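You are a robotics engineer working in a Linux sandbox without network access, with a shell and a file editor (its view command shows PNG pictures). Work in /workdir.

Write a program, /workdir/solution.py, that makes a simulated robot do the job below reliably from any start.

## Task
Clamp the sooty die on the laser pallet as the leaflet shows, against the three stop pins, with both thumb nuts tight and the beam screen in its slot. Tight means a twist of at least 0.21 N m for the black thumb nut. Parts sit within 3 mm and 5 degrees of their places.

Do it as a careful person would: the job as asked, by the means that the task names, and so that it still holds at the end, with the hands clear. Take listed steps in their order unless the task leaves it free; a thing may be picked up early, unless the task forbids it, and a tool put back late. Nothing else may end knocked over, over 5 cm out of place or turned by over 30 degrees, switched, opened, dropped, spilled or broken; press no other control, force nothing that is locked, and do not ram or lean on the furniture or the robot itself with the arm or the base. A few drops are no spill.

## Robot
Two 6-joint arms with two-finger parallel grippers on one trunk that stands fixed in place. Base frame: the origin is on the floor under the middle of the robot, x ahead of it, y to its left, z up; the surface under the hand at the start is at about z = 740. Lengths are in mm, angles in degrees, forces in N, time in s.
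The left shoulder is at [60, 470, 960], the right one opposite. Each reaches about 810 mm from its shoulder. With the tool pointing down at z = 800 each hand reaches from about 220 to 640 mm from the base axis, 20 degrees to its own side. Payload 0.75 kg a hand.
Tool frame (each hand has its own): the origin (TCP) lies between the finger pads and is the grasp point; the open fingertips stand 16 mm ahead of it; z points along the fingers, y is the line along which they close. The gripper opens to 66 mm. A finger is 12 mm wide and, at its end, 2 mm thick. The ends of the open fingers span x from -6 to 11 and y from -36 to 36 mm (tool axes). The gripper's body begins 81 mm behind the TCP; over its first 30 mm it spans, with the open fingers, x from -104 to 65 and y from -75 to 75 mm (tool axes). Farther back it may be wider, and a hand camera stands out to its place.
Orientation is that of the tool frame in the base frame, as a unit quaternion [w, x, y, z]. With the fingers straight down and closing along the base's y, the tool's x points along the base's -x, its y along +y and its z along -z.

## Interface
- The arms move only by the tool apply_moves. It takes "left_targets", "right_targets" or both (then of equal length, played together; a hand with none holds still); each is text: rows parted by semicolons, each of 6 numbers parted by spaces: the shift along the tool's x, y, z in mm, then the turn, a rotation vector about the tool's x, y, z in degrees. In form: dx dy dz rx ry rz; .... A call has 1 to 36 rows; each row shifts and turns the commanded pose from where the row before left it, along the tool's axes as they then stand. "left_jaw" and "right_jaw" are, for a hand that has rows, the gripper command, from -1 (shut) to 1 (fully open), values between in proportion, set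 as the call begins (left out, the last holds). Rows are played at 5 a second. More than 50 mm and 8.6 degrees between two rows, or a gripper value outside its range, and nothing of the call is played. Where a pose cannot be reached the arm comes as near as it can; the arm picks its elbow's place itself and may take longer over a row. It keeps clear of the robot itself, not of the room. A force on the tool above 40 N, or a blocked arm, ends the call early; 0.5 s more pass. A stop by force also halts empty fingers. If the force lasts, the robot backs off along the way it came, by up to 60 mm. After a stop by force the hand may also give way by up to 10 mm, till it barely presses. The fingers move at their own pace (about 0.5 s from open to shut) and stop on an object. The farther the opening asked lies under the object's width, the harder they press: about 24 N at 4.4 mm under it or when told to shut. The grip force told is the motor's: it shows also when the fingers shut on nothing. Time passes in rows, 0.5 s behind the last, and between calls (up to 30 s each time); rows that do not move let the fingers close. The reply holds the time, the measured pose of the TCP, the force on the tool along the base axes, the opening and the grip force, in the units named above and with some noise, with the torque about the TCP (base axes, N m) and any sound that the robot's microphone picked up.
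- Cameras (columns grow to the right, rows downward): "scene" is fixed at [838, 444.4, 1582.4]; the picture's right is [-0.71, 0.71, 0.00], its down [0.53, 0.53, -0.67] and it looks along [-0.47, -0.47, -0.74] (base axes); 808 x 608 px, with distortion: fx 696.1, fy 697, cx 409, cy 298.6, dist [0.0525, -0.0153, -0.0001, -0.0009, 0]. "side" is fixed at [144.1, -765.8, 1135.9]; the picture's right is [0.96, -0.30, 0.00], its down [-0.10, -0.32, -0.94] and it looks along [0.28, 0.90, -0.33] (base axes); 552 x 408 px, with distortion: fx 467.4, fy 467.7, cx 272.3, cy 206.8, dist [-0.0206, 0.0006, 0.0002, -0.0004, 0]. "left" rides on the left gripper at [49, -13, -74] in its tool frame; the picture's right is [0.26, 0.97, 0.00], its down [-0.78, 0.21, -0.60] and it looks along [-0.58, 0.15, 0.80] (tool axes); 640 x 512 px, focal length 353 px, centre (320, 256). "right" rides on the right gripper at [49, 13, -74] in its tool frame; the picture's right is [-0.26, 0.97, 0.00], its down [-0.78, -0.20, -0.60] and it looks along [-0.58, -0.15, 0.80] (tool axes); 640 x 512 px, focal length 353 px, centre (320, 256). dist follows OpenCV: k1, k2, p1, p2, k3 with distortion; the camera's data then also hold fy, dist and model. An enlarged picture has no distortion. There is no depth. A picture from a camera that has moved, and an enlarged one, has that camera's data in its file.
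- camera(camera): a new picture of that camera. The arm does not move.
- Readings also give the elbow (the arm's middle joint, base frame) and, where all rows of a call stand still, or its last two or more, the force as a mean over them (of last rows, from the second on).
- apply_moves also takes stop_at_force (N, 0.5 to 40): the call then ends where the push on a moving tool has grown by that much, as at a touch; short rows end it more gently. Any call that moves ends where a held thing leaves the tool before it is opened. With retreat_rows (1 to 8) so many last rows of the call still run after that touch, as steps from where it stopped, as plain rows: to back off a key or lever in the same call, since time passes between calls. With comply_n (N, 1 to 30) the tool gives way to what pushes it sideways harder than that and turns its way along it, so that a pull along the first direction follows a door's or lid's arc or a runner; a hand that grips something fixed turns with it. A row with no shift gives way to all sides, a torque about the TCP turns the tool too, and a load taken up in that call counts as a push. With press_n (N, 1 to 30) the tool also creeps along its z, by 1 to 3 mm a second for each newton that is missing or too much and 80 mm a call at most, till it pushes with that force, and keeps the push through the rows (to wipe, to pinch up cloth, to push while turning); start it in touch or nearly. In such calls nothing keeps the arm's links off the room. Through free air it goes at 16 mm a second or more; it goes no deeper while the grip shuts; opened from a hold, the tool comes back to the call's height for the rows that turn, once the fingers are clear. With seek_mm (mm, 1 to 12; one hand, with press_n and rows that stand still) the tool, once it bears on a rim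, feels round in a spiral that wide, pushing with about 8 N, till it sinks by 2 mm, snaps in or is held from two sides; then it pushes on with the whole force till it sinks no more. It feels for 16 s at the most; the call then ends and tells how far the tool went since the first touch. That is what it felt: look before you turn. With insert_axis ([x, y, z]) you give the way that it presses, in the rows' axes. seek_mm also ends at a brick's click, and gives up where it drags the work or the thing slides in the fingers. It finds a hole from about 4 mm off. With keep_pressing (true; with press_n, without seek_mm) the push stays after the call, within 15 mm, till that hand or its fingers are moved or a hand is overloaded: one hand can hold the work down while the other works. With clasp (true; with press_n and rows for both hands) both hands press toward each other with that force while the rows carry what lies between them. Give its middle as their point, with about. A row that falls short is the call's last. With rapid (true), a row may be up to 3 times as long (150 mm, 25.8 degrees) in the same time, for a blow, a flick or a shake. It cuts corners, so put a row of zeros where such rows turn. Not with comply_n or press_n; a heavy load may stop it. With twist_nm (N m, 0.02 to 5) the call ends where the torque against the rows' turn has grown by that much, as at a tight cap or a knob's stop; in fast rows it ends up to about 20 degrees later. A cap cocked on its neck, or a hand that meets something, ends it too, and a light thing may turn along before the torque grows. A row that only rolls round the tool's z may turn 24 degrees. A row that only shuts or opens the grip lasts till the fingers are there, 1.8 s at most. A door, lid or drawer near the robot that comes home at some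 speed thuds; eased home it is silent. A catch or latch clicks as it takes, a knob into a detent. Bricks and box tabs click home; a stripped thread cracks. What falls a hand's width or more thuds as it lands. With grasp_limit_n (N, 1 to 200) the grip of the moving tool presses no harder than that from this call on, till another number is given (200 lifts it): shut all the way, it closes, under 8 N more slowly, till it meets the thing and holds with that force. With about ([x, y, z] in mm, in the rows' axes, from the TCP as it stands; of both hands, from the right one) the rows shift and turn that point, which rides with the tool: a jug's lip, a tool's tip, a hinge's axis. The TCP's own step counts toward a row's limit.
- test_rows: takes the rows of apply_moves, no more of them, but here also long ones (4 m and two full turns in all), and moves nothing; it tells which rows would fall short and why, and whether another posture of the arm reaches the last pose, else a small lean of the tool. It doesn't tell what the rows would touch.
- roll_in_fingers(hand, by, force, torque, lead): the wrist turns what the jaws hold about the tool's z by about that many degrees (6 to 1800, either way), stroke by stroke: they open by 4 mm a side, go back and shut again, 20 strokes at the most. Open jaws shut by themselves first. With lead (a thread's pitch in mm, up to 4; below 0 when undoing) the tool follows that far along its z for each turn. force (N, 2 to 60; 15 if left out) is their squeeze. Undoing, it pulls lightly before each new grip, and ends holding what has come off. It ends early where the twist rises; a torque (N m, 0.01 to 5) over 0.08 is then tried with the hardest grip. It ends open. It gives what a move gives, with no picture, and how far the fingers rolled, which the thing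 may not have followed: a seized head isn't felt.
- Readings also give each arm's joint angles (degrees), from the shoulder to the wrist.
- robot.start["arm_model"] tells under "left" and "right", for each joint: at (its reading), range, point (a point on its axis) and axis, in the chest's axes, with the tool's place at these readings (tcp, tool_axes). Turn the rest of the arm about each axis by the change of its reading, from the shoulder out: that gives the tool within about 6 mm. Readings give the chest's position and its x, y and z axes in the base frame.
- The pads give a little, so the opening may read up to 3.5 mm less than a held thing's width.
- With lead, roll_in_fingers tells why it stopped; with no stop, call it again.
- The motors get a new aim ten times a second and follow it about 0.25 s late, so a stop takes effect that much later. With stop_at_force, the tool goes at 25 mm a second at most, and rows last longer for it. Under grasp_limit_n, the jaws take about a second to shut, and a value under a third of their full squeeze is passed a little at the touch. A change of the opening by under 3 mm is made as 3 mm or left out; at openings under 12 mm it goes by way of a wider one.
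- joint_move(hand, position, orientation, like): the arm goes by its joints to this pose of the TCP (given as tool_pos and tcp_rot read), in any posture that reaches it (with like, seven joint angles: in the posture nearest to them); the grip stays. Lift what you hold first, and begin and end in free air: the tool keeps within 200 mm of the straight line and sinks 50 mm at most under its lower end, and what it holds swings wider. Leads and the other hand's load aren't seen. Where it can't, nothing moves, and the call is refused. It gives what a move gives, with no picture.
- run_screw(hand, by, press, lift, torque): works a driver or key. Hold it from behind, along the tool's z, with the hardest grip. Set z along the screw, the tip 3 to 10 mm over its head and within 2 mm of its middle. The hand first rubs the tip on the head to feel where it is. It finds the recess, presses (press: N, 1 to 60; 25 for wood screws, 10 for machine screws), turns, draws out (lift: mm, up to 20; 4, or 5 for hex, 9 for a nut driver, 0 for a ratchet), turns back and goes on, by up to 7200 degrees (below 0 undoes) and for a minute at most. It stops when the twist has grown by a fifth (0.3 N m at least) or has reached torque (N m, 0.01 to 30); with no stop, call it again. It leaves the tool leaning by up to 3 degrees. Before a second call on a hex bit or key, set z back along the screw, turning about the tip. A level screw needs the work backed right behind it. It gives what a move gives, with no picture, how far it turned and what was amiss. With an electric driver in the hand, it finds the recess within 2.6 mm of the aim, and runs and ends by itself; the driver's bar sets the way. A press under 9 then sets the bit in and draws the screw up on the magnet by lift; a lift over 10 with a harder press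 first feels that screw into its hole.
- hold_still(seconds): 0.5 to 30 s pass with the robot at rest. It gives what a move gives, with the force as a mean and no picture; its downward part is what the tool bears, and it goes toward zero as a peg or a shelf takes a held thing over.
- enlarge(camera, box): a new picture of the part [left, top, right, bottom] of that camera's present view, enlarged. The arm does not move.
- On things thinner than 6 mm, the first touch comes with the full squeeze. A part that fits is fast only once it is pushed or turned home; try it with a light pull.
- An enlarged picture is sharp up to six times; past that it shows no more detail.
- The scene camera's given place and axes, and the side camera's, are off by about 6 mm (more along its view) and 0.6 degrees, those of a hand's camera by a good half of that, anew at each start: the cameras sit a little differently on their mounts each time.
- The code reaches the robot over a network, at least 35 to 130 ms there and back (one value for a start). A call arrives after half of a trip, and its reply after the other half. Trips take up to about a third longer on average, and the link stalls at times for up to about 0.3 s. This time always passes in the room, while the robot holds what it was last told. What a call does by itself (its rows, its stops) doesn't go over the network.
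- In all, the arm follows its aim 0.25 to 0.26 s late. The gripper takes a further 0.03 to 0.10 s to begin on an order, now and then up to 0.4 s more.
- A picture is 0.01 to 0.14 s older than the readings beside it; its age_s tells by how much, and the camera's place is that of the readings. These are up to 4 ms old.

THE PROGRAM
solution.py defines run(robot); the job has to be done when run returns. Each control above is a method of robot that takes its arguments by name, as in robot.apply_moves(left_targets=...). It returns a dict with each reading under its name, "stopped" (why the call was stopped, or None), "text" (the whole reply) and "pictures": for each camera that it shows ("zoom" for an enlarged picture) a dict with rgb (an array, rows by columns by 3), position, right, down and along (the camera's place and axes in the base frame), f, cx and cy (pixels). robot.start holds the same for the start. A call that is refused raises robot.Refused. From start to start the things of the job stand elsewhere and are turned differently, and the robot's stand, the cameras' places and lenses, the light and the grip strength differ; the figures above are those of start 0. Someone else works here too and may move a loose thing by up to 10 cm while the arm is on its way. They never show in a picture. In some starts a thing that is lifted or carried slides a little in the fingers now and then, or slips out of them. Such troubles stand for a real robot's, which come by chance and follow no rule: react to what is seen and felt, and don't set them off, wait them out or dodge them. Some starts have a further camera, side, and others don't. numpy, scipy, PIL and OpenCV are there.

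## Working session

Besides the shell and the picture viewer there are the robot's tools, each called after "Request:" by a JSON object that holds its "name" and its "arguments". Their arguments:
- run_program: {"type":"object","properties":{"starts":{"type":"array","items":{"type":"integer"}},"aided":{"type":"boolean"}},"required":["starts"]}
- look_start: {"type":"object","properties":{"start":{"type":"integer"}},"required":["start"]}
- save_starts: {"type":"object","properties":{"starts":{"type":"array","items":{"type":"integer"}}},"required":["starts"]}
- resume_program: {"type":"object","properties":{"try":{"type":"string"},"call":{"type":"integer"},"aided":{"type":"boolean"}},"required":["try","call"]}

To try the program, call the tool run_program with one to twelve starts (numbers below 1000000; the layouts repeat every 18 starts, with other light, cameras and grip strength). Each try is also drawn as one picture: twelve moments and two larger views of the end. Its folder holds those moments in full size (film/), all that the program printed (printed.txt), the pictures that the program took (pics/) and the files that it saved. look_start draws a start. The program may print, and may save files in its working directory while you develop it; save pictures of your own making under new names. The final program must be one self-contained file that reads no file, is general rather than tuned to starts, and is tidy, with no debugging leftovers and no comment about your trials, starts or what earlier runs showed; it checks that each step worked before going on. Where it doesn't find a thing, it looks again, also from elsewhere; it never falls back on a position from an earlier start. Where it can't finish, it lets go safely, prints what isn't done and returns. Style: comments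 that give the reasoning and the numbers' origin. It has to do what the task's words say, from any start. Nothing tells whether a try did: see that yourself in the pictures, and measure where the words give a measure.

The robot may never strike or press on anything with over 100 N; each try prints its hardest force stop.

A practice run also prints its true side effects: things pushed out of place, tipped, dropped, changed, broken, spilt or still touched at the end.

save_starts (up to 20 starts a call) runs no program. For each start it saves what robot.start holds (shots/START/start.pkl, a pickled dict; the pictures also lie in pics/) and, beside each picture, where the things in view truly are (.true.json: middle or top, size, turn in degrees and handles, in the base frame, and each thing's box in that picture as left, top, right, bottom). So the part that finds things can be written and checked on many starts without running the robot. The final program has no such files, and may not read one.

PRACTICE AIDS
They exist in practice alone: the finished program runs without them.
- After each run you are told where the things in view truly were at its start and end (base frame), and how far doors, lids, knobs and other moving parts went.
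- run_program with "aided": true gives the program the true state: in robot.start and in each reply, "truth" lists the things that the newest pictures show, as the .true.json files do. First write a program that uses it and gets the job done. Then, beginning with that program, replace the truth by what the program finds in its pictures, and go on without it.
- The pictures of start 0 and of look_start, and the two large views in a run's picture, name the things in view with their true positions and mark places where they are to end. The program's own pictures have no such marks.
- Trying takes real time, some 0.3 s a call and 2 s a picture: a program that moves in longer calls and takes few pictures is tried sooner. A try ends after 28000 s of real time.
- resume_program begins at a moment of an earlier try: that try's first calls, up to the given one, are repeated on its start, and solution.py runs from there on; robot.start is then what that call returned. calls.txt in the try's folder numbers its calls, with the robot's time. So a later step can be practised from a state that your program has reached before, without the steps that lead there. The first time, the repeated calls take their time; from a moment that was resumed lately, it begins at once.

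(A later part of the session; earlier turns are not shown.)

Request:
{"name": "run_program", "arguments": {"starts": [42,47,49,50,51,52,53,55,56,57,59,64]}}

```text
start 42: the program ran to its end; ended at 1758 s after 1140 calls; force stops 0; side effects: none; picture: runs/020_start42/film.png
truly, at the start (base frame, mm): stop pin middle [547.0, 381.0, 771.0], turned 70.0 degrees; stop pin middle [546.0, 331.0, 771.0], turned -168.0 degrees; stop pin middle [512.0, 253.0, 771.0], turned -90.0 degrees; sooty die middle [475.0, -213.0, 761.0], turned 82.0 degrees; rest bar middle [413.0, 346.0, 762.0], turned -11.0 degrees; heel post middle [445.0, 426.0, 767.0], turned 31.0 degrees; strap clamp middle [360.0, -15.0, 766.0], turned -90.0 degrees; rest bar middle [470.0, 376.0, 762.0], turned -11.0 degrees; heel post middle [503.0, 446.0, 767.0], turned -107.0 degrees; strap clamp middle [360.0, -148.0, 766.0], turned -90.0 degrees; beam screen middle [522.0, -148.0, 787.0], turned -90.0 degrees; black thumb nut middle [368.0, 196.0, 759.0], turned 135.0 degrees; black thumb nut middle [330.0, 90.0, 759.0], turned -15.0 degrees; laser pallet middle [474.0, 80.0, 794.0], turned -90.0 degrees; cream kit board middle [432.0, 80.0, 754.0], turned -90.0 degrees; pallet leaflet middle [703.0, 137.0, 873.0], turned -86.0 degrees
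truly, at the end (base frame, mm): stop pin middle [509.0, 54.0, 779.0], turned 101.0 degrees; stop pin middle [509.0, 102.0, 779.0], turned -126.0 degrees; stop pin middle [476.0, 129.0, 779.0], turned 0.0 degrees; sooty die middle [477.0, 79.0, 797.0], turned 90.0 degrees; rest bar middle [475.0, 54.0, 777.0], turned -90.0 degrees; heel post middle [476.0, 178.0, 786.0], turned 102.0 degrees; strap clamp middle [476.0, 150.0, 812.0], turned 90.0 degrees; rest bar middle [476.0, 103.0, 777.0], turned -90.0 degrees; heel post middle [476.0, -22.0, 787.0], turned -156.0 degrees; strap clamp middle [476.0, 7.0, 812.0], turned -89.0 degrees; beam screen middle [528.0, 78.0, 794.0], turned -90.0 degrees; black thumb nut middle [476.0, 148.0, 825.0], turned 100.0 degrees; black thumb nut middle [476.0, 8.0, 825.0], turned 159.0 degrees; blue t-shirt middle [643.0, -421.0, 786.0], its own corners (two of the hem, then the upper outer ends) [[686.0, -323.0, 742.0], [668.0, -355.0, 741.0], [604.0, -324.0, 771.0], [618.0, -325.0, 744.0]], the middle of its top edge [622.0, -479.0, 819.0], 12% lying open
Done: all parts seen in place, both nuts tight.

start 47: the program ran to its end; ended at 2100 s after 1239 calls; force stops 0; side effects: none; picture: runs/020_start47/film.png
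truly, at the start (base frame, mm): stop pin middle [563.0, 321.0, 759.0], turned -42.0 degrees; stop pin middle [485.0, 282.0, 771.0], turned 77.0 degrees; stop pin middle [574.0, 217.0, 748.0], turned -90.0 degrees; sooty die middle [435.0, -274.0, 761.0], turned 92.0 degrees; rest bar middle [372.0, 300.0, 762.0], turned -90.0 degrees; heel post middle [421.0, 357.0, 767.0], turned -61.0 degrees; strap clamp middle [360.0, -65.0, 766.0], turned -90.0 degrees; rest bar middle [364.0, 387.0, 750.0], turned 64.0 degrees; heel post middle [365.0, 271.0, 779.0], turned 81.0 degrees; strap clamp middle [360.0, -198.0, 766.0], turned -90.0 degrees; beam screen middle [522.0, -198.0, 787.0], turned -90.0 degrees; black thumb nut middle [298.0, 128.0, 753.0], turned -95.0 degrees; black thumb nut middle [301.0, -16.0, 753.0], turned -93.0 degrees; cream kit board middle [432.0, 30.0, 754.0], turned -90.0 degrees; laser pallet middle [474.0, 30.0, 794.0], turned -90.0 degrees; pallet leaflet middle [732.0, 53.0, 873.0], turned -81.0 degrees
truly, at the end (base frame, mm): stop pin middle [508.0, 7.0, 779.0], turned 179.0 degrees; stop pin middle [508.0, 55.0, 779.0], turned 14.0 degrees; stop pin middle [476.0, 82.0, 779.0], turned -169.0 degrees; sooty die middle [476.0, 32.0, 797.0], turned 90.0 degrees; rest bar middle [475.0, 7.0, 777.0], turned 90.0 degrees; heel post middle [476.0, -69.0, 786.0], turned 179.0 degrees; strap clamp middle [476.0, 103.0, 812.0], turned 90.0 degrees; rest bar middle [475.0, 55.0, 777.0], turned -90.0 degrees; heel post middle [476.0, 131.0, 786.0], turned 151.0 degrees; strap clamp middle [476.0, -40.0, 812.0], turned -90.0 degrees; beam screen middle [528.0, 31.0, 794.0], turned -90.0 degrees; black thumb nut middle [476.0, 101.0, 825.0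], turned -56.0 degrees; black thumb nut middle [476.0, -39.0, 825.0], turned -113.0 degrees; blue t-shirt middle [643.0, -471.0, 786.0], its own corners (two of the hem, then the upper outer ends) [[686.0, -373.0, 742.0], [668.0, -405.0, 741.0], [604.0, -374.0, 771.0], [618.0, -375.0, 744.0]], the middle of its top edge [622.0, -529.0, 819.0], 12% lying open
Trouble: the stop pin is not where it was
Done: all parts seen in place, both nuts tight.

start 49: the program ran to its end; ended at 1727 s after 1144 calls; force stops 0; side effects: none; picture: runs/020_start49/film.png
truly, at the start (base frame, mm): stop pin middle [493.0, 375.0, 771.0], turned 9.0 degrees; stop pin middle [447.0, 292.0, 771.0], turned -44.0 degrees; stop pin middle [432.0, 251.0, 771.0], turned 23.0 degrees; sooty die middle [394.0, -148.0, 761.0], turned -90.0 degrees; rest bar middle [358.0, 373.0, 762.0], turned -5.0 degrees; heel post middle [487.0, 421.0, 767.0], turned 177.0 degrees; strap clamp middle [310.0, -15.0, 766.0], turned -90.0 degrees; rest bar middle [414.0, 350.0, 762.0], turned 21.0 degrees; heel post middle [538.0, 293.0, 749.0], turned 96.0 degrees; strap clamp middle [310.0, -148.0, 766.0], turned -90.0 degrees; beam screen middle [472.0, -148.0, 787.0], turned -90.0 degrees; black thumb nut middle [312.0, 206.0, 759.0], turned -86.0 degrees; black thumb nut middle [275.0, 101.0, 759.0], turned -177.0 degrees; laser pallet middle [424.0, 80.0, 794.0], turned -90.0 degrees; cream kit board middle [382.0, 80.0, 754.0], turned -90.0 degrees; pallet leaflet middle [706.0, 28.0, 873.0], turned -75.0 degrees
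truly, at the end (base frame, mm): stop pin middle [459.0, 54.0, 779.0], turned 179.0 degrees; stop pin middle [426.0, 128.0, 779.0], turned 46.0 degrees; stop pin middle [459.0, 102.0, 779.0], turned 23.0 degrees; sooty die middle [426.0, 78.0, 797.0], turned 90.0 degrees; rest bar middle [426.0, 102.0, 777.0], turned -91.0 degrees; heel post middle [426.0, 178.0, 786.0], turned -113.0 degrees; strap clamp middle [427.0, 149.0, 812.0], turned 90.0 degrees; rest bar middle [425.0, 54.0, 777.0], turned 90.0 degrees; heel post middle [426.0, -22.0, 786.0], turned 179.0 degrees; strap clamp middle [426.0, 6.0, 812.0], turned -90.0 degrees; beam screen middle [478.0, 78.0, 794.0], turned -90.0 degrees; black thumb nut middle [426.0, 148.0, 825.0], turned -117.0 degrees; black thumb nut middle [426.0, 8.0, 825.0], turned -72.0 degrees; blue t-shirt middle [593.0, -421.0, 786.0], its own corners (two of the hem, then the upper outer ends) [[636.0, -323.0, 742.0], [618.0, -355.0, 741.0], [554.0, -324.0, 771.0], [568.0, -325.0, 744.0]], the middle of its top edge [572.0, -479.0, 819.0], 12% lying open
Done: all parts seen in place, both nuts tight.

start 50: the program ran to its end; ended at 1701 s after 1065 calls; force stops 0; side effects: none; picture: runs/020_start50/film.png
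truly, at the start (base frame, mm): stop pin middle [438.0, 508.0, 759.0], turned 126.0 degrees; stop pin middle [420.0, 371.0, 771.0], turned 33.0 degrees; stop pin middle [452.0, 316.0, 771.0], turned -169.0 degrees; sooty die middle [394.0, -98.0, 761.0], turned -90.0 degrees; rest bar middle [379.0, 409.0, 762.0], turned 3.0 degrees; heel post middle [357.0, 496.0, 767.0], turned -50.0 degrees; strap clamp middle [310.0, 35.0, 766.0], turned -90.0 degrees; rest bar middle [368.0, 353.0, 762.0], turned -179.0 degrees; heel post middle [496.0, 488.0, 767.0], turned 44.0 degrees; strap clamp middle [310.0, -98.0, 766.0], turned -90.0 degrees; beam screen middle [472.0, -98.0, 787.0], turned -90.0 degrees; black thumb nut middle [359.0, 286.0, 759.0], turned -87.0 degrees; black thumb nut middle [282.0, 176.0, 759.0], turned 140.0 degrees; laser pallet middle [424.0, 130.0, 794.0], turned -90.0 degrees; cream kit board middle [382.0, 130.0, 754.0], turned -90.0 degrees; pallet leaflet middle [706.0, 150.0, 873.0], turned -96.0 degrees
truly, at the end (base frame, mm): stop pin middle [425.0, 181.0, 779.0], turned -145.0 degrees; stop pin middle [457.0, 106.0, 779.0], turned 33.0 degrees; stop pin middle [457.0, 154.0, 779.0], turned -169.0 degrees; sooty die middle [425.0, 130.0, 797.0], turned -90.0 degrees; rest bar middle [424.0, 106.0, 777.0], turned -90.0 degrees; heel post middle [425.0, 230.0, 786.0], turned 19.0 degrees; strap clamp middle [425.0, 202.0, 812.0], turned 90.0 degrees; rest bar middle [424.0, 154.0, 777.0], turned -90.0 degrees; heel post middle [424.0, 30.0, 786.0], turned 144.0 degrees; strap clamp middle [424.0, 58.0, 812.0], turned -89.0 degrees; beam screen middle [476.0, 131.0, 794.0], turned -90.0 degrees; black thumb nut middle [424.0, 60.0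, 825.0], turned -131.0 degrees; black thumb nut middle [425.0, 200.0, 825.0], turned 107.0 degrees; blue t-shirt middle [593.0, -371.0, 786.0], its own corners (two of the hem, then the upper outer ends) [[636.0, -273.0, 742.0], [618.0, -305.0, 741.0], [554.0, -274.0, 771.0], [568.0, -275.0, 744.0]], the middle of its top edge [572.0, -429.0, 819.0], 12% lying open; laser pallet middle [424.0, 130.0, 794.0], turned -90.0 degrees; cream kit board middle [382.0, 130.0, 754.0], turned -90.0 degrees
Trouble: the die lies otherwise than thought
Done: all parts seen in place, both nuts tight.

start 51: the program ran to its end; ended at 2060 s after 1256 calls; force stops 0; side effects: none; picture: runs/020_start51/film.png
truly, at the start (base frame, mm): stop pin middle [545.0, 459.0, 759.0], turned -116.0 degrees; stop pin middle [621.0, 391.0, 759.0], turned 106.0 degrees; stop pin middle [562.0, 253.0, 771.0], turned -90.0 degrees; sooty die middle [476.0, -136.0, 761.0], turned 102.0 degrees; rest bar middle [487.0, 353.0, 762.0], turned 118.0 degrees; heel post middle [589.0, 429.0, 767.0], turned 158.0 degrees; strap clamp middle [410.0, -15.0, 766.0], turned -90.0 degrees; rest bar middle [465.0, 416.0, 750.0], turned 82.0 degrees; heel post middle [616.0, 343.0, 767.0], turned -129.0 degrees; strap clamp middle [410.0, -148.0, 766.0], turned -90.0 degrees; beam screen middle [572.0, -148.0, 787.0], turned -90.0 degrees; black thumb nut middle [410.0, 219.0, 759.0], turned 109.0 degrees; black thumb nut middle [393.0, 97.0, 759.0], turned -171.0 degrees; cream kit board middle [482.0, 80.0, 754.0], turned -90.0 degrees; laser pallet middle [524.0, 80.0, 794.0], turned -90.0 degrees; pallet leaflet middle [772.0, 110.0, 873.0], turned -84.0 degrees
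truly, at the end (base frame, mm): stop pin middle [525.0, 131.0, 779.0], turned 169.0 degrees; stop pin middle [558.0, 55.0, 779.0], turned 116.0 degrees; stop pin middle [558.0, 104.0, 779.0], turned -30.0 degrees; sooty die middle [525.0, 80.0, 797.0], turned 90.0 degrees; rest bar middle [525.0, 104.0, 777.0], turned -90.0 degrees; heel post middle [526.0, 180.0, 787.0], turned -132.0 degrees; strap clamp middle [526.0, 151.0, 812.0], turned 90.0 degrees; rest bar middle [524.0, 56.0, 777.0], turned 90.0 degrees; heel post middle [524.0, -20.0, 786.0], turned -170.0 degrees; strap clamp middle [525.0, 7.0, 812.0], turned -90.0 degrees; beam screen middle [577.0, 80.0, 794.0], turned -90.0 degrees; black thumb nut middle [525.0, 10.0, 825.0], turned 64.0 degrees; black thumb nut middle [525.0, 150.0, 825.0], turned -44.0 degrees
Done: all parts seen in place, both nuts tight.

start 52: the program ran to its end; ended at 1876 s after 1213 calls; force stops 0; side effects: none; picture: runs/020_start52/film.png
truly, at the start (base frame, mm): stop pin middle [480.0, 367.0, 771.0], turned -169.0 degrees; stop pin middle [460.0, 302.0, 771.0], turned 178.0 degrees; stop pin middle [529.0, 245.0, 771.0], turned -157.0 degrees; sooty die middle [444.0, -148.0, 761.0], turned -90.0 degrees; rest bar middle [550.0, 439.0, 750.0], turned -112.0 degrees; heel post middle [433.0, 456.0, 767.0], turned -87.0 degrees; strap clamp middle [360.0, -15.0, 766.0], turned -90.0 degrees; rest bar middle [400.0, 428.0, 750.0], turned -128.0 degrees; heel post middle [498.0, 295.0, 779.0], turned -19.0 degrees; strap clamp middle [360.0, -148.0, 766.0], turned -90.0 degrees; beam screen middle [522.0, -148.0, 787.0], turned -90.0 degrees; black thumb nut middle [365.0, 200.0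, 759.0], turned 82.0 degrees; black thumb nut middle [367.0, 119.0, 759.0], turned 22.0 degrees; laser pallet middle [474.0, 80.0, 794.0], turned -90.0 degrees; cream kit board middle [432.0, 80.0, 754.0], turned -90.0 degrees; blue t-shirt middle [643.0, -421.0, 786.0], its own corners (two of the hem, then the upper outer ends) [[686.0, -323.0, 742.0], [667.0, -355.0, 741.0], [603.0, -324.0, 771.0], [617.0, -325.0, 744.0]], the middle of its top edge [622.0, -480.0, 819.0], 12% lying open
truly, at the end (base frame, mm): stop pin middle [475.0, 132.0, 779.0], turned -79.0 degrees; stop pin middle [507.0, 105.0, 779.0], turned -12.0 degrees; stop pin middle [507.0, 57.0, 779.0], turned -28.0 degrees; sooty die middle [475.0, 82.0, 797.0], turned 89.0 degrees; rest bar middle [474.0, 105.0, 777.0], turned -90.0 degrees; heel post middle [474.0, -19.0, 786.0], turned -138.0 degrees; strap clamp middle [475.0, 153.0, 812.0], turned 90.0 degrees; rest bar middle [474.0, 57.0, 777.0], turned -91.0 degrees; heel post middle [475.0, 181.0, 787.0], turned 52.0 degrees; strap clamp middle [474.0, 10.0, 812.0], turned -90.0 degrees; beam screen middle [526.0, 80.0, 794.0], turned -90.0 degrees; black thumb nut middle [474.0, 11.0, 825.0], turned -52.0 degrees; black thumb nut middle [475.0, 151.0, 825.0], turned -20.0 degrees; blue t-shirt middle [643.0, -421.0, 786.0], its own corners (two of the hem, then the upper outer ends) [[686.0, -323.0, 742.0], [667.0, -355.0, 741.0], [603.0, -324.0, 771.0], [617.0, -325.0, 744.0]], the middle of its top edge [622.0, -480.0, 819.0], 12% lying open
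Done: all parts seen in place, both nuts tight.

start 53: the program ran to its end; ended at 1923 s after 1228 calls; force stops 0; side effects: none; picture: runs/020_start53/film.png
truly, at the start (base frame, mm): stop pin middle [535.0, 244.0, 748.0], turned -89.0 degrees; stop pin middle [493.0, 147.0, 771.0], turned -177.0 degrees; stop pin middle [476.0, 79.0, 771.0], turned -76.0 degrees; sooty die middle [414.0, -253.0, 761.0], turned 119.0 degrees; rest bar middle [357.0, 217.0, 762.0], turned 156.0 degrees; heel post middle [417.0, 244.0, 779.0], turned -174.0 degrees; strap clamp middle [310.0, -165.0, 766.0], turned -90.0 degrees; rest bar middle [502.0, 300.0, 750.0], turned -25.0 degrees; heel post middle [437.0, 207.0, 779.0], turned 12.0 degrees; strap clamp middle [310.0, -298.0, 766.0], turned -90.0 degrees; beam screen middle [472.0, -298.0, 787.0], turned -90.0 degrees; black thumb nut middle [307.0, 63.0, 759.0], turned -111.0 degrees; black thumb nut middle [301.0, -66.0, 759.0], turned -163.0 degrees; laser pallet middle [424.0, -70.0, 794.0], turned -90.0 degrees; cream kit board middle [382.0, -70.0, 754.0], turned -90.0 degrees; pallet leaflet middle [651.0, -157.0, 873.0], turned -88.0 degrees
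truly, at the end (base frame, mm): stop pin middle [424.0, -20.0, 779.0], turned -147.0 degrees; stop pin middle [456.0, -47.0, 779.0], turned 164.0 degrees; stop pin middle [456.0, -95.0, 779.0], turned -126.0 degrees; sooty die middle [424.0, -70.0, 797.0], turned -91.0 degrees; rest bar middle [423.0, -95.0, 777.0], turned 89.0 degrees; heel post middle [423.0, -171.0, 786.0], turned -103.0 degrees; strap clamp middle [425.0, 1.0, 812.0], turned 91.0 degrees; rest bar middle [423.0, -47.0, 777.0], turned 90.0 degrees; heel post middle [424.0, 29.0, 786.0], turned 82.0 degrees; strap clamp middle [423.0, -142.0, 812.0], turned -90.0 degrees; beam screen middle [476.0, -71.0, 794.0], turned -90.0 degrees; black thumb nut middle [424.0, -1.0, 825.0], turned -171.0 degrees; black thumb nut middle [423.0, -141.0, 825.0], turned 92.0 degrees; blue t-shirt middle [593.0, -571.0, 786.0], its own corners (two of the hem, then the upper outer ends) [[636.0, -473.0, 742.0], [617.0, -505.0, 741.0], [553.0, -474.0, 771.0], [567.0, -475.0, 744.0]], the middle of its top edge [572.0, -630.0, 819.0], 12% lying open
Trouble: the stop pin is not where it was
Done: all parts seen in place, both nuts tight.

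start 55: the program ran to its end; ended at 1735 s after 1119 calls; force stops 0; side effects: none; picture: runs/020_start55/film.png
truly, at the start (base frame, mm): stop pin middle [552.0, 440.0, 759.0], turned 62.0 degrees; stop pin middle [483.0, 396.0, 771.0], turned -93.0 degrees; stop pin middle [461.0, 268.0, 771.0], turned -35.0 degrees; sooty die middle [446.0, -100.0, 761.0], turned 149.0 degrees; rest bar middle [426.0, 309.0, 762.0], turned 175.0 degrees; heel post middle [423.0, 357.0, 779.0], turned 89.0 degrees; strap clamp middle [360.0, -15.0, 766.0], turned -90.0 degrees; rest bar middle [372.0, 378.0, 762.0], turned -118.0 degrees; heel post middle [497.0, 452.0, 767.0], turned 1.0 degrees; strap clamp middle [360.0, -148.0, 766.0], turned -90.0 degrees; beam screen middle [522.0, -148.0, 787.0], turned -90.0 degrees; black thumb nut middle [399.0, 234.0, 759.0], turned -154.0 degrees; black thumb nut middle [337.0, 108.0, 759.0], turned 51.0 degrees; cream kit board middle [432.0, 80.0, 754.0], turned -90.0 degrees; laser pallet middle [474.0, 80.0, 794.0], turned -90.0 degrees; pallet leaflet middle [710.0, 108.0, 873.0], turned -92.0 degrees
truly, at the end (base frame, mm): stop pin middle [507.0, 56.0, 779.0], turned -38.0 degrees; stop pin middle [475.0, 131.0, 779.0], turned -4.0 degrees; stop pin middle [507.0, 105.0, 779.0], turned 135.0 degrees; sooty die middle [474.0, 81.0, 797.0], turned 90.0 degrees; rest bar middle [474.0, 104.0, 777.0], turned 89.0 degrees; heel post middle [475.0, 180.0, 786.0], turned 159.0 degrees; strap clamp middle [475.0, 152.0, 812.0], turned 89.0 degrees; rest bar middle [474.0, 57.0, 777.0], turned 90.0 degrees; heel post middle [474.0, -19.0, 786.0], turned -49.0 degrees; strap clamp middle [474.0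, 8.0, 812.0], turned -90.0 degrees; beam screen middle [526.0, 80.0, 794.0], turned -90.0 degrees; black thumb nut middle [474.0, 151.0, 825.0], turned 174.0 degrees; black thumb nut middle [474.0, 11.0, 825.0], turned 119.0 degrees; blue t-shirt middle [643.0, -421.0, 786.0], its own corners (two of the hem, then the upper outer ends) [[686.0, -323.0, 742.0], [668.0, -355.0, 741.0], [604.0, -324.0, 771.0], [618.0, -325.0, 744.0]], the middle of its top edge [622.0, -479.0, 819.0], 12% lying open
Done: all parts seen in place, both nuts tight.

start 56: the program ran to its end; ended at 211 s after 93 calls; force stops 0; side effects: none; picture: runs/020_start56/film.png
truly, at the start (base frame, mm): stop pin middle [503.0, 345.0, 759.0], turned 63.0 degrees; stop pin middle [555.0, 249.0, 759.0], turned 136.0 degrees; stop pin middle [531.0, 133.0, 771.0], turned 6.0 degrees; sooty die middle [439.0, -269.0, 761.0], turned 20.0 degrees; rest bar middle [355.0, 327.0, 746.0], turned 9.0 degrees; heel post middle [547.0, 357.0, 767.0], turned -130.0 degrees; strap clamp middle [360.0, -115.0, 766.0], turned -90.0 degrees; rest bar middle [426.0, 192.0, 762.0], turned 158.0 degrees; heel post middle [453.0, 316.0, 767.0], turned -160.0 degrees; strap clamp middle [360.0, -248.0, 766.0], turned -90.0 degrees; beam screen middle [522.0, -248.0, 787.0], turned -90.0 degrees; black thumb nut middle [316.0, 115.0, 759.0], turned 59.0 degrees; black thumb nut middle [319.0, 4.0, 759.0], turned -96.0 degrees; laser pallet middle [474.0, -20.0, 794.0], turned -90.0 degrees; cream kit board middle [432.0, -20.0, 754.0], turned -90.0 degrees; pallet leaflet middle [718.0, -125.0, 873.0], turned -98.0 degrees
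truly, at the end (base frame, mm): stop pin middle [503.0, 345.0, 759.0], turned 63.0 degrees; stop pin middle [555.0, 249.0, 759.0], turned 136.0 degrees; stop pin middle [531.0, 133.0, 771.0], turned 6.0 degrees; sooty die middle [439.0, -269.0, 761.0], turned 20.0 degrees; rest bar middle [355.0, 327.0, 746.0], turned 9.0 degrees; heel post middle [547.0, 357.0, 767.0], turned -130.0 degrees; strap clamp middle [360.0, -115.0, 766.0], turned -90.0 degrees; rest bar middle [426.0, 192.0, 762.0], turned 158.0 degrees; heel post middle [453.0, 316.0, 767.0], turned -160.0 degrees; strap clamp middle [360.0, -248.0, 766.0], turned -90.0 degrees; beam screen middle [522.0, -248.0, 787.0], turned -90.0 degrees; black thumb nut middle [316.0, 115.0, 759.0], turned 59.0 degrees; black thumb nut middle [319.0, 4.0, 759.0], turned -96.0 degrees; blue t-shirt middle [643.0, -521.0, 786.0], its own corners (two of the hem, then the upper outer ends) [[686.0, -423.0, 742.0], [668.0, -455.0, 741.0], [604.0, -424.0, 771.0], [618.0, -425.0, 744.0]], the middle of its top edge [622.0, -579.0, 819.0], 12% lying open
Giving up: no hand can bring the stop pin at (32, 24) on the pallet
Not done: the stop pin at (32, 24) on the pallet is not in place; the stop pin at (32, -24) on the pallet is not in place; the stop pin at (0, 50) on the pallet is not in place; the rest bar at (0, 24) on the pallet is not in place; the rest bar at (0, -24) on the pallet is not in place; the die at (0, 0) on the pallet is not in place; the heel post at (0, 100) on the pallet is not in place; the heel post at (0, -100) on the pallet is not in place; the strap clamp at (0, 72) on the pallet is not in place; the strap clamp at (0, -72) on the pallet is not in place; the thumb nut at (0, 70) on the pallet is not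 in place; the thumb nut at (0, -70) on the pallet is not in place; the beam screen at (52, 0) on the pallet is not in place; a thumb nut is not tight; a thumb nut is not tight

start 57: the program ran to its end; ended at 1768 s after 1115 calls; force stops 0; side effects: none; picture: runs/020_start57/film.png
truly, at the start (base frame, mm): stop pin middle [481.0, 463.0, 759.0], turned 59.0 degrees; stop pin middle [442.0, 348.0, 771.0], turned 109.0 degrees; stop pin middle [462.0, 253.0, 771.0], turned -90.0 degrees; sooty die middle [394.0, -148.0, 761.0], turned -90.0 degrees; rest bar middle [368.0, 456.0, 750.0], turned 142.0 degrees; heel post middle [421.0, 458.0, 767.0], turned 159.0 degrees; strap clamp middle [310.0, -15.0, 766.0], turned -90.0 degrees; rest bar middle [370.0, 337.0, 762.0], turned -13.0 degrees; heel post middle [454.0, 291.0, 779.0], turned -37.0 degrees; strap clamp middle [310.0, -148.0, 766.0], turned -90.0 degrees; beam screen middle [472.0, -148.0, 787.0], turned -90.0 degrees; black thumb nut middle [271.0, 218.0, 759.0], turned -18.0 degrees; black thumb nut middle [313.0, 136.0, 759.0], turned 113.0 degrees; laser pallet middle [424.0, 80.0, 794.0], turned -90.0 degrees; cream kit board middle [382.0, 80.0, 754.0], turned -90.0 degrees; pallet leaflet middle [694.0, -21.0, 873.0], turned -99.0 degrees
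truly, at the end (base frame, mm): stop pin middle [424.0, 131.0, 779.0], turned 148.0 degrees; stop pin middle [456.0, 104.0, 779.0], turned 109.0 degrees; stop pin middle [456.0, 56.0, 779.0], turned 80.0 degrees; sooty die middle [424.0, 81.0, 797.0], turned 90.0 degrees; rest bar middle [423.0, 57.0, 777.0], turned 90.0 degrees; heel post middle [423.0, -19.0, 786.0], turned -81.0 degrees; strap clamp middle [424.0, 152.0, 812.0], turned 91.0 degrees; rest bar middle [424.0, 105.0, 777.0], turned -90.0 degrees; heel post middle [424.0, 180.0, 787.0], turned 34.0 degrees; strap clamp middle [424.0, 9.0, 812.0], turned -90.0 degrees; beam screen middle [476.0, 80.0, 794.0], turned -90.0 degrees; black thumb nut middle [424.0, 150.0, 825.0], turned -121.0 degrees; black thumb nut middle [424.0, 10.0, 825.0], turned -172.0 degrees; blue t-shirt middle [593.0, -421.0, 786.0], its own corners (two of the hem, then the upper outer ends) [[636.0, -323.0, 742.0], [617.0, -355.0, 741.0], [553.0, -324.0, 771.0], [567.0, -325.0, 744.0]], the middle of its top edge [572.0, -480.0, 819.0], 12% lying open
Done: all parts seen in place, both nuts tight.

start 59: the program ran to its end; ended at 1691 s after 1110 calls; force stops 0; side effects: none; picture: runs/020_start59/film.png
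truly, at the start (base frame, mm): stop pin middle [412.0, 391.0, 771.0], turned 115.0 degrees; stop pin middle [431.0, 329.0, 771.0], turned 105.0 degrees; stop pin middle [479.0, 248.0, 771.0], turned 59.0 degrees; sooty die middle [394.0, -148.0, 761.0], turned -90.0 degrees; rest bar middle [521.0, 335.0, 750.0], turned 145.0 degrees; heel post middle [440.0, 377.0, 779.0], turned -172.0 degrees; strap clamp middle [310.0, -15.0, 766.0], turned -90.0 degrees; rest bar middle [469.0, 427.0, 750.0], turned -26.0 degrees; heel post middle [378.0, 431.0, 767.0], turned -103.0 degrees; strap clamp middle [310.0, -148.0, 766.0], turned -90.0 degrees; beam screen middle [472.0, -148.0, 787.0], turned -90.0 degrees; black thumb nut middle [277.0, 194.0, 759.0], turned 42.0 degrees; black thumb nut middle [329.0, 116.0, 759.0], turned 25.0 degrees; laser pallet middle [424.0, 80.0, 794.0], turned -90.0 degrees; cream kit board middle [382.0, 80.0, 754.0], turned -90.0 degrees; pallet leaflet middle [672.0, -31.0, 873.0], turned -81.0 degrees
truly, at the end (base frame, mm): stop pin middle [456.0, 104.0, 779.0], turned 115.0 degrees; stop pin middle [424.0, 131.0, 779.0], turned -165.0 degrees; stop pin middle [456.0, 56.0, 779.0], turned -141.0 degrees; sooty die middle [423.0, 80.0, 797.0], turned 89.0 degrees; rest bar middle [423.0, 56.0, 777.0], turned 90.0 degrees; heel post middle [423.0, 180.0, 786.0], turned -101.0 degrees; strap clamp middle [423.0, 151.0, 812.0], turned 90.0 degrees; rest bar middle [423.0, 104.0, 777.0], turned 90.0 degrees; heel post middle [423.0, -20.0, 787.0], turned -133.0 degrees; strap clamp middle [423.0, 8.0, 812.0], turned -89.0 degrees; beam screen middle [475.0, 80.0, 794.0], turned -90.0 degrees; black thumb nut middle [423.0, 10.0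, 825.0], turned 61.0 degrees; black thumb nut middle [423.0, 150.0, 825.0], turned -26.0 degrees; blue t-shirt middle [593.0, -421.0, 786.0], its own corners (two of the hem, then the upper outer ends) [[636.0, -323.0, 742.0], [618.0, -355.0, 741.0], [554.0, -324.0, 771.0], [568.0, -325.0, 744.0]], the middle of its top edge [572.0, -479.0, 819.0], 12% lying open; laser pallet middle [423.0, 80.0, 794.0], turned -90.0 degrees; cream kit board middle [382.0, 80.0, 754.0], turned -90.0 degrees
Done: all parts seen in place, both nuts tight.

start 64: the program ran to its end; ended at 2183 s after 1359 calls; force stops 0; side effects: none; picture: runs/020_start64/film.png
truly, at the start (base frame, mm): stop pin middle [562.0, 357.0, 759.0], turned 13.0 degrees; stop pin middle [500.0, 331.0, 771.0], turned -147.0 degrees; stop pin middle [582.0, 257.0, 748.0], turned -91.0 degrees; sooty die middle [418.0, -100.0, 761.0], turned 90.0 degrees; rest bar middle [466.0, 376.0, 762.0], turned -167.0 degrees; heel post middle [531.0, 459.0, 767.0], turned -46.0 degrees; strap clamp middle [360.0, -15.0, 766.0], turned -90.0 degrees; rest bar middle [388.0, 392.0, 762.0], turned 0.0 degrees; heel post middle [363.0, 283.0, 779.0], turned -157.0 degrees; strap clamp middle [360.0, -148.0, 766.0], turned -90.0 degrees; beam screen middle [522.0, -148.0, 787.0], turned -90.0 degrees; black thumb nut middle [325.0, 235.0, 759.0], turned 109.0 degrees; black thumb nut middle [360.0, 95.0, 759.0], turned -90.0 degrees; cream kit board middle [432.0, 80.0, 754.0], turned -90.0 degrees; laser pallet middle [474.0, 80.0, 794.0], turned -90.0 degrees
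truly, at the end (base frame, mm): stop pin middle [508.0, 55.0, 779.0], turned 137.0 degrees; stop pin middle [508.0, 103.0, 779.0], turned 36.0 degrees; stop pin middle [476.0, 130.0, 779.0], turned -125.0 degrees; sooty die middle [475.0, 81.0, 797.0], turned 89.0 degrees; rest bar middle [475.0, 55.0, 777.0], turned -90.0 degrees; heel post middle [475.0, -20.0, 786.0], turned 102.0 degrees; strap clamp middle [476.0, 151.0, 812.0], turned 90.0 degrees; rest bar middle [475.0, 103.0, 777.0], turned 90.0 degrees; heel post middle [476.0, 179.0, 787.0], turned -93.0 degrees; strap clamp middle [475.0, 8.0, 812.0], turned -89.0 degrees; beam screen middle [527.0, 79.0, 794.0], turned -90.0 degrees; black thumb nut middle [475.0, 9.0, 825.0], turned 119.0 degrees; black thumb nut middle [476.0, 149.0, 825.0], turned -145.0 degrees; blue t-shirt middle [643.0, -421.0, 786.0], its own corners (two of the hem, then the upper outer ends) [[686.0, -323.0, 742.0], [667.0, -355.0, 741.0], [603.0, -324.0, 771.0], [617.0, -325.0, 744.0]], the middle of its top edge [622.0, -480.0, 819.0], 12% lying open
Trouble: the heel post has slipped in the fingers
Trouble: the thumb nut is not where it was
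Done: all parts seen in place, both nuts tight.
```

```bash
cd /workdir; cat runs/020_start56/notes.txt | grep -v snap | cut -c1-200 | head -90
```

```text
   12    1 fingers left 0.95 140 [-3.3   4.34  1.74]
   18    4 pallet left 0.92 957 [  1.19 -58.14  -1.98  -0.84   1.79   2.69]
   24    5 calibrate left 0.92 889 [-0.37  0.88  0.22 -0.18 -0.06 -0.01] [3.   3.19 3.13 0.51 0.53 0.51]
   28    5 calibrate left 0.85 885 [ 0.28 -0.59  0.16  0.25 -0.01 -0.04] [1.98 1.98 0.81 0.49 0.48 0.15]
   36    6 calibrate left 0.86 979 [ 0.56  0.16  0.26 -0.04 -0.09  0.02] [1.38 1.37 0.58 0.25 0.27 0.13]
   41    6 calibrate left 0.91 839 [ 0.51 -1.42 -0.2  -0.32 -0.07  0.08] [1.94 1.26 1.93 0.32 0.16 0.18]
   52    7 fingers right 0.97 144 [ 2.26 -0.55 -4.73]
   63   10 pallet right 0.84 887 [ 1.76 -9.28  0.68 -1.41 -1.9  -1.43]
   71   11 calibrate right 0.84 851 [-0.24  0.17 -0.12  0.04  0.04  0.13] [2.26 2.14 2.09 0.48 0.5  0.52]
   78   12 calibrate right 0.88 856 [-1.36 -0.72  0.11 -0.15 -0.09 -0.02] [2.17 2.09 1.06 0.49 0.48 0.15]
   85   13 calibrate right 0.86 1070 [ 0.3  -1.33 -0.64 -0.06 -0.08  0.  ] [1.51 1.39 0.63 0.29 0.27 0.14]
   91   13 calibrate right 0.93 884 [ 0.17  1.24  0.59  0.45 -0.05 -0.03] [1.65 1.27 1.84 0.41 0.17 0.16]
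   99   16 leaflet [145.44 -91.96 -31.32  -0.01  -0.08  -7.91]
   99   16 CHECKPOINT 32 77.70
  111   17 calibrate left 0.88 952 [ 1.27  0.81  1.18 -0.08 -0.08  0.07] [1.06 1.04 0.74 0.15 0.14 0.11]
  111   17 LOOK left (-130, 50) ['thumb nut']
  118   18 candidate thumb nut 0.73 0.81 465 [-155.02   24.21  -11.81] [-0.  0.  1.]
  130   21 candidate thumb nut 0.53 0.34 107 [-233.08  -32.2   -17.44] [ 1.    0.   -0.02]
  139   23 candidate thumb nut 0.52 0.32 102 [-233.21  -78.54  -17.45] [ 1.   -0.   -0.03]
  147   24 candidate thumb nut 0.52 0.36 113 [-233.33  -57.13  -17.43] [ 1.    0.   -0.03]
  152   24 calibrate left 0.83 854 [-0.75  0.92 -1.21 -0.01  0.09  0.05] [0.97 0.89 0.82 0.14 0.15 0.11]
  153   24 LOOK left (-90, 190) ['stop pin', 'rest bar', 'heel post', 'thumb nut']
  162   26 candidate rest bar 0.73 0.80 153 [-48.12 212.22  -9.93] [ 0.06 -0.02  1.  ]
  177   29 candidate heel post 0.46 0.90 433 [-20.83 336.29  -5.38] [0. 0. 1.]
  184   30 candidate thumb nut 0.70 0.79 455 [-158.07  135.41  -11.49] [-0.  0.  1.]
  190   31 calibrate left 0.87 384 [ 0.43 -0.83  0.11 -0.3  -0.06 -0.08] [0.76 0.64 0.65 0.21 0.16 0.12]
  190   31 LOOK left (-50, 330) ['stop pin', 'rest bar', 'heel post']
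  207   34 candidate stop pin 0.63 0.56 187 [ 80.48 269.26  -1.97] [ 0.01 -0.   -1.  ]
  212   35 candidate stop pin 0.59 0.93 329 [ 29.21 365.12 -13.25] [0. 0. 1.]
  234   39 candidate heel post 0.55 0.96 415 [ 73.05 377.25  -5.57] [ 0. -0.  1.]
  240   39 calibrate left 0.88 482 [-0.57 -0.06 -0.06 -0.05  0.17  0.  ] [0.61 0.56 0.61 0.16 0.13 0.11]
  240   40 LOOK left (60, 330) ['stop pin', 'rest bar']
  248   40 calibrate left 0.92 831 [-0.22  0.3   0.35  0.11 -0.01  0.01] [0.44 0.43 0.45 0.12 0.11 0.1 ]
  248   40 LOOK left (60, 200) ['stop pin', 'rest bar']
  252   41 candidate stop pin 0.65 0.90 332 [ 57.3  152.76  -1.41] [0. 0. 1.]
  263   42 calibrate right 0.86 890 [-0.62 -1.1  -0.75  0.01  0.11  0.05] [1.03 1.44 1.09 0.13 0.17 0.11]
  263   42 LOOK right (-100, -130) ['strap clamp', 'beam screen', 'die']
  271   44 candidate strap clamp 0.72 0.90 396 [-113.49  -94.67   -6.65] [0.01 0.   1.  ]
  285   47 candidate die 0.76 0.79 439 [ -34.16 -249.57  -11.7 ] [-0.  0.  1.]
  292   48 calibrate right 0.67 313 [ 0.82  0.62 -0.35  0.05  0.04  0.13] [0.83 0.69 0.62 0.24 0.14 0.12]
  292   48 LOOK right (-10, -250) ['strap clamp', 'beam screen']
  297   49 candidate beam screen 0.43 0.98 357 [  48.18 -228.78   14.88] [0.01 0.   1.  ]
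  302   49 calibrate right 0.91 494 [-0.6  -1.62  0.3  -0.31  0.07 -0.08] [0.54 0.58 0.61 0.12 0.15 0.1 ]
  302   49 LOOK right (-100, -250) ['strap clamp']
  308   51 candidate strap clamp 0.71 0.89 388 [-113.33 -228.37   -6.29] [ 0.01 -0.    1.  ]
  317   51 calibrate left 0.90 888 [-0.76  0.45 -0.07  0.07  0.17  0.04] [0.53 0.61 0.53 0.15 0.13 0.11]
  317   51 LOOK left (-90, 190) ['rest bar']
  321   52 candidate rest bar 1 0.67 105 [-0.69 27.66 -4.38] [0.   0.1  0.99]
  338   57 calibrate left 0.87 828 [-0.11  0.3  -0.26  0.1  -0.01  0.06] [0.5  0.48 0.48 0.11 0.12 0.11]
  339   57 LOOK left (-90, 190) ['stop pin']
  344   57 calibrate left 0.88 381 [ 0.7  -1.38 -0.51 -0.29 -0.09 -0.12] [0.48 0.48 0.47 0.13 0.12 0.1 ]
  344   57 LOOK left (-50, 330) ['stop pin']
  351   61 candidate stop pin 0.62 0.57 188 [ 80.51 269.24  -2.08] [ 0.01 -0.   -1.  ]
  354   61 candidate stop pin 0.59 0.93 325 [ 29.41 365.04 -13.43] [0. 0. 1.]
  359   64 candidate stop pin 0.45 0.91 220 [ 80.98 268.98 -12.93] [-0.01  0.    1.  ]
  374   68 calibrate left 0.87 829 [-0.18  0.66 -0.15  0.11  0.04  0.04] [0.44 0.43 0.43 0.1  0.11 0.1 ]
  374   68 LOOK left (-90, 190) ['stop pin']
  380   69 calibrate left 0.86 391 [ 0.58 -1.1  -0.56 -0.26 -0.04 -0.11] [0.45 0.45 0.45 0.12 0.11 0.1 ]
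  380   69 LOOK left (-50, 330) ['stop pin']
  392   72 candidate stop pin 0.61 0.58 193 [ 80.54 269.18  -2.06] [ 0.01 -0.   -1.  ]
  396   73 candidate stop pin 0.60 0.95 334 [ 29.24 365.01 -13.41] [0. 0. 1.]
  397   73 candidate stop pin 0.42 0.15 5 [ 49.92 365.37 -24.  ] [-1.   -0.02  0.  ]
  402   74 calibrate left 0.89 485 [-0.27  0.03 -0.53 -0.08  0.07 -0.01] [0.47 0.47 0.49 0.12 0.11 0.1 ]
  402   74 LOOK left (60, 330) ['stop pin']
  408   74 calibrate left 0.89 758 [-0.45  0.08  0.5   0.07  0.03  0.  ] [0.41 0.4  0.42 0.1  0.11 0.1 ]
  408   74 LOOK left (60, 200) ['stop pin']
  411   75 candidate stop pin 0.67 0.90 332 [ 57.26 152.78  -1.35] [0. 0. 1.]
  417   78 GIVE UP no hand can bring the stop pin at (32, 24) on the pallet
```

View /workdir/runs/020_start56/film.png

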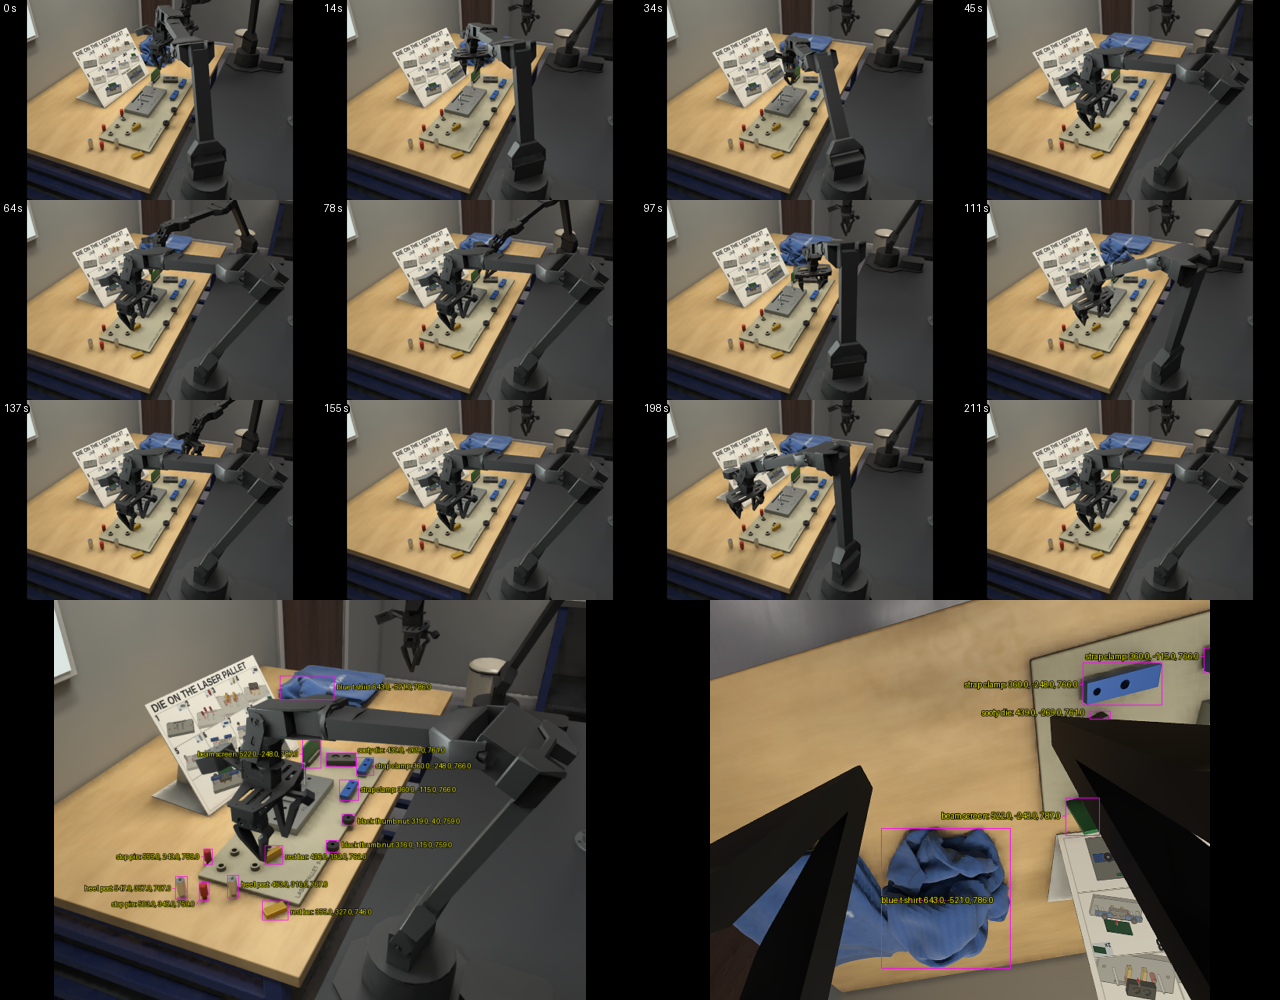

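```bash
cd /workdir; cat sh.py; ls runs/020_start56 runs/020_start56/pics | head -70; ls *.py | tr '\n' ' '
```

```text
import glob,sys,collections,numpy as np
D=collections.defaultdict(list)
for r in sorted(sum((glob.glob('runs/%s_start*'%n) for n in sys.argv[1:]),[])):
    L=open(r+'/notes.txt').read().split('\n'); ctx='?'
    for i,l in enumerate(L):
        w=l.split()
        if len(w)<3: continue
        if w[2]=='MOVE': ctx='pick'
        if w[2]=='shut': ctx='held'
        if w[2]=='SWEEP': ctx='stroke'
        if w[2]=='PLACED': ctx='after'
        if w[2]=='measure':
            k=w[3] if w[3]=='die' else w[4]; s=float(w[4] if k=='die' else w[5])
            c='placed' if any(' PLACED ' in x for x in L[i+1:i+3]) else 'inspect' if any(' INSPECT ' in x for x in L[i+1:i+3]) else ctx
            D[k,c].append((s,r[5:],w[0]))
for k in sorted(D):
    a=np.array([x[0] for x in D[k]])
    print(k,len(a),'pct',np.percentile(a,(5,25,50)).round(2),[(x[0],x[1].replace('_start','/')+'@'+x[2]) for x in sorted(D[k]) if 0.3<x[0]<0.62][:9] if k[1]!='stroke' else '')
runs/020_start56:
calls.txt
film
film.png
notes.txt
pics
printed.txt
s001_wide.jpg
s002_cand.jpg
s003_cand.jpg
s004_cand.jpg
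s005_cand.jpg
s006_wide.jpg
s007_cand.jpg
s008_cand.jpg
s009_cand.jpg
s010_wide.jpg
s011_cand.jpg
s012_cand.jpg
s013_cand.jpg
s014_wide.jpg
s015_wide.jpg
s016_cand.jpg
s017_wide.jpg
s018_cand.jpg
s019_cand.jpg
s020_wide.jpg
s021_cand.jpg
s022_wide.jpg
s023_cand.jpg
s024_wide.jpg
s025_cand.jpg
s026_wide.jpg
s027_wide.jpg
s028_cand.jpg
s029_cand.jpg
s030_cand.jpg
s031_wide.jpg
s032_wide.jpg
s033_cand.jpg
s034_cand.jpg
s035_wide.jpg
s036_wide.jpg
s037_cand.jpg
solution.py
state0032.pkl

runs/020_start56/pics:
000_left.json
000_left.png
000_right.json
000_right.png
000_scene.json
000_scene.png
000_side.json
000_side.png
009_zoom.json
009_zoom.png
011_left.json
011_left.png
014_left.json
014_left.png
017_left.json
017_left.png
020_left.json
020_left.png
022_left.json
022_left.png
030_zoom.json
030_zoom.png
dd.py dn.py dn2.py dv.py dv2.py e70.py e71.py e72.py e73.py e74.py e75.py e76.py ed.py ld.py lint.py mkres.py mont.py nuts.py plot.py sh.py solution.py st.py t1.py t10.py t11.py t12.py t13.py t14.py t15.py t16.py t17.py t18.py t19.py t2.py t20.py t21.py t22.py t23.py t24.py t25.py t26.py t27.py t28.py t3.py t30.py t31.py t32.py t33.py t34.py t4.py t40.py t41.py t42.py t43.py t44.py t45.py t46.py t47.py t48.py t49.py t5.py t50.py t51.py t52.py t53.py t54.py t55.py t56.py t6.py t60.py t61.py t62.py t63.py t64.py t65.py t66.py t7.py t8.py t9.py 
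```

```bash
cd /workdir; python - <<'EOF'
import glob,re,collections
rows=collections.defaultdict(list)
for f in sorted(glob.glob('runs/01[89]_start*/notes.txt')+glob.glob('runs/020_start*/notes.txt')):
    for l in open(f):
        m=re.search(r'candidate (.*?) ([\d.]+) ([\d.]+) (\d+) \[(.*?)\] \[(.*?)\]',l)
        if m:
            k,sc,sh,n=m.group(1),float(m.group(2)),float(m.group(3)),int(m.group(4))
            if sh>0.44 and n>100 and (sh<0.76 or sc==1): rows[k].append((sh,n,sc,f[5:16],m.group(5),m.group(6)))
for k in rows:
    print(k)
    for r in sorted(rows[k]): print('  ',*r)
EOF
```

```text
thumb nut
   0.68 392 0.75 018_start27 -92.13 118.95 -11.93 -0.  0.  1.
   0.7 391 0.72 018_start27 -99.02  -1.15 -12.05 -0.  0.  1.
   0.72 404 0.69 020_start59 -147.07  114.05  -12.08 0. 0. 1.
   0.72 407 0.76 019_start40 -127.86  148.03  -12.32 -0.  0.  1.
   0.72 416 0.76 019_start48 -114.12   84.95  -11.78 -0.  0.  1.
   0.73 415 0.77 020_start53 -122.98    3.84  -11.7  -0.    0.01  1.  
   0.73 417 0.8 020_start50 -141.93   46.04  -11.92 -0.  0.  1.
   0.73 418 0.74 018_start21 -109.84   57.32  -11.77 -0.  0.  1.
   0.73 418 0.77 018_start35 -123.      3.9   -11.79 -0.  0.  1.
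   0.74 421 0.74 018_start22 -127.78  147.98  -12.49 -0.  0.  1.
   0.74 422 0.74 020_start51 -113.91  138.9   -12.33 -0.  0.  1.
   0.74 423 0.82 020_start49 -111.84  125.96  -12.2  -0.  0.  1.
   0.74 428 0.78 019_start36 -99.16  59.8  -11.87 -0.  0.  1.
   0.75 334 0.52 018_start29 -175.74   97.86  -17.19 -1.    0.09 -0.  
   0.75 430 0.76 019_start36 -150.68  153.26  -11.25 0. 0. 1.
   0.75 432 0.77 018_start32 -142.25   51.68  -11.95 -0.  0.  1.
   0.75 432 0.79 019_start40 -103.01   81.16  -12.07 -0.  0.  1.
   0.75 437 0.78 018_start19 -136.97   28.16  -12.04 -0.  0.  1.
rest bar
   0.58 167 0.62 020_start52  77.65 359.78 -22.41 -0.    0.01  1.  
   0.61 128 0.65 020_start55 -102.07  298.13   -9.95 0.02 0.01 1.  
   0.65 139 0.74 018_start22 -65.67 276.17 -10.6  0.03 0.02 1.  
   0.65 188 0.68 018_start33 -57.78 337.07 -22.14 0.02 0.01 1.  
   0.67 105 1.0 020_start56 -0.69 27.66 -4.38 0.   0.1  0.99
   0.67 194 0.6 020_start51 -57.48 337.25 -22.74 0.01 0.01 1.  
   0.68 193 0.62 019_start39 -55.27 376.37 -22.58 0.   0.01 1.  
   0.68 195 0.62 020_start53  78.66 369.94 -22.48 -0.   -0.01  1.  
   0.69 150 0.6 018_start33 -37.03 273.26  -9.97 0.02 0.   1.  
   0.71 202 0.65 018_start35  78.56 369.95 -21.93 -0.   -0.01  1.  
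   0.73 174 0.7 019_start36 -69.39 358.98 -21.76 -0.01 -0.01  1.  
   0.74 214 0.62 018_start27   6.   373.53 -22.4  0.01 0.   1.  
   0.75 160 0.71 019_start40 -65.87 275.79 -10.74 0.06 0.05 1.  
   0.75 213 0.62 020_start57 -55.54 376.48 -22.48 -0.01  0.02  1.  
   0.78 117 1.0 020_start47 -3.47 26.12 -6.08 -0.01  0.1   1.  
   0.92 182 1.0 019_start39  -0.24 -23.57   5.16  0.04 -0.04  1.  
heel post
   0.47 129 0.39 018_start24 -141.06  320.23  -10.99 -1.   -0.   -0.02
   0.52 128 0.33 018_start24 -28.88 254.39  -0.28  0.11  0.35 -0.93
die
   0.58 273 0.52 018_start30 136.51 508.48 -20.76  0.28 -0.24 -0.93
stop pin
   0.56 187 0.63 020_start56  80.48 269.26  -1.97  0.01 -0.   -1.  
   0.57 188 0.62 020_start56  80.51 269.24  -2.08  0.01 -0.   -1.  
   0.57 191 0.56 019_start38  80.62 269.18  -2.02  0.01 -0.   -1.  
   0.58 193 0.61 020_start56  80.54 269.18  -2.06  0.01 -0.   -1.  
   0.73 107 0.51 019_start38  68.19 273.76  -0.85 -0.07  0.03  1.  
```

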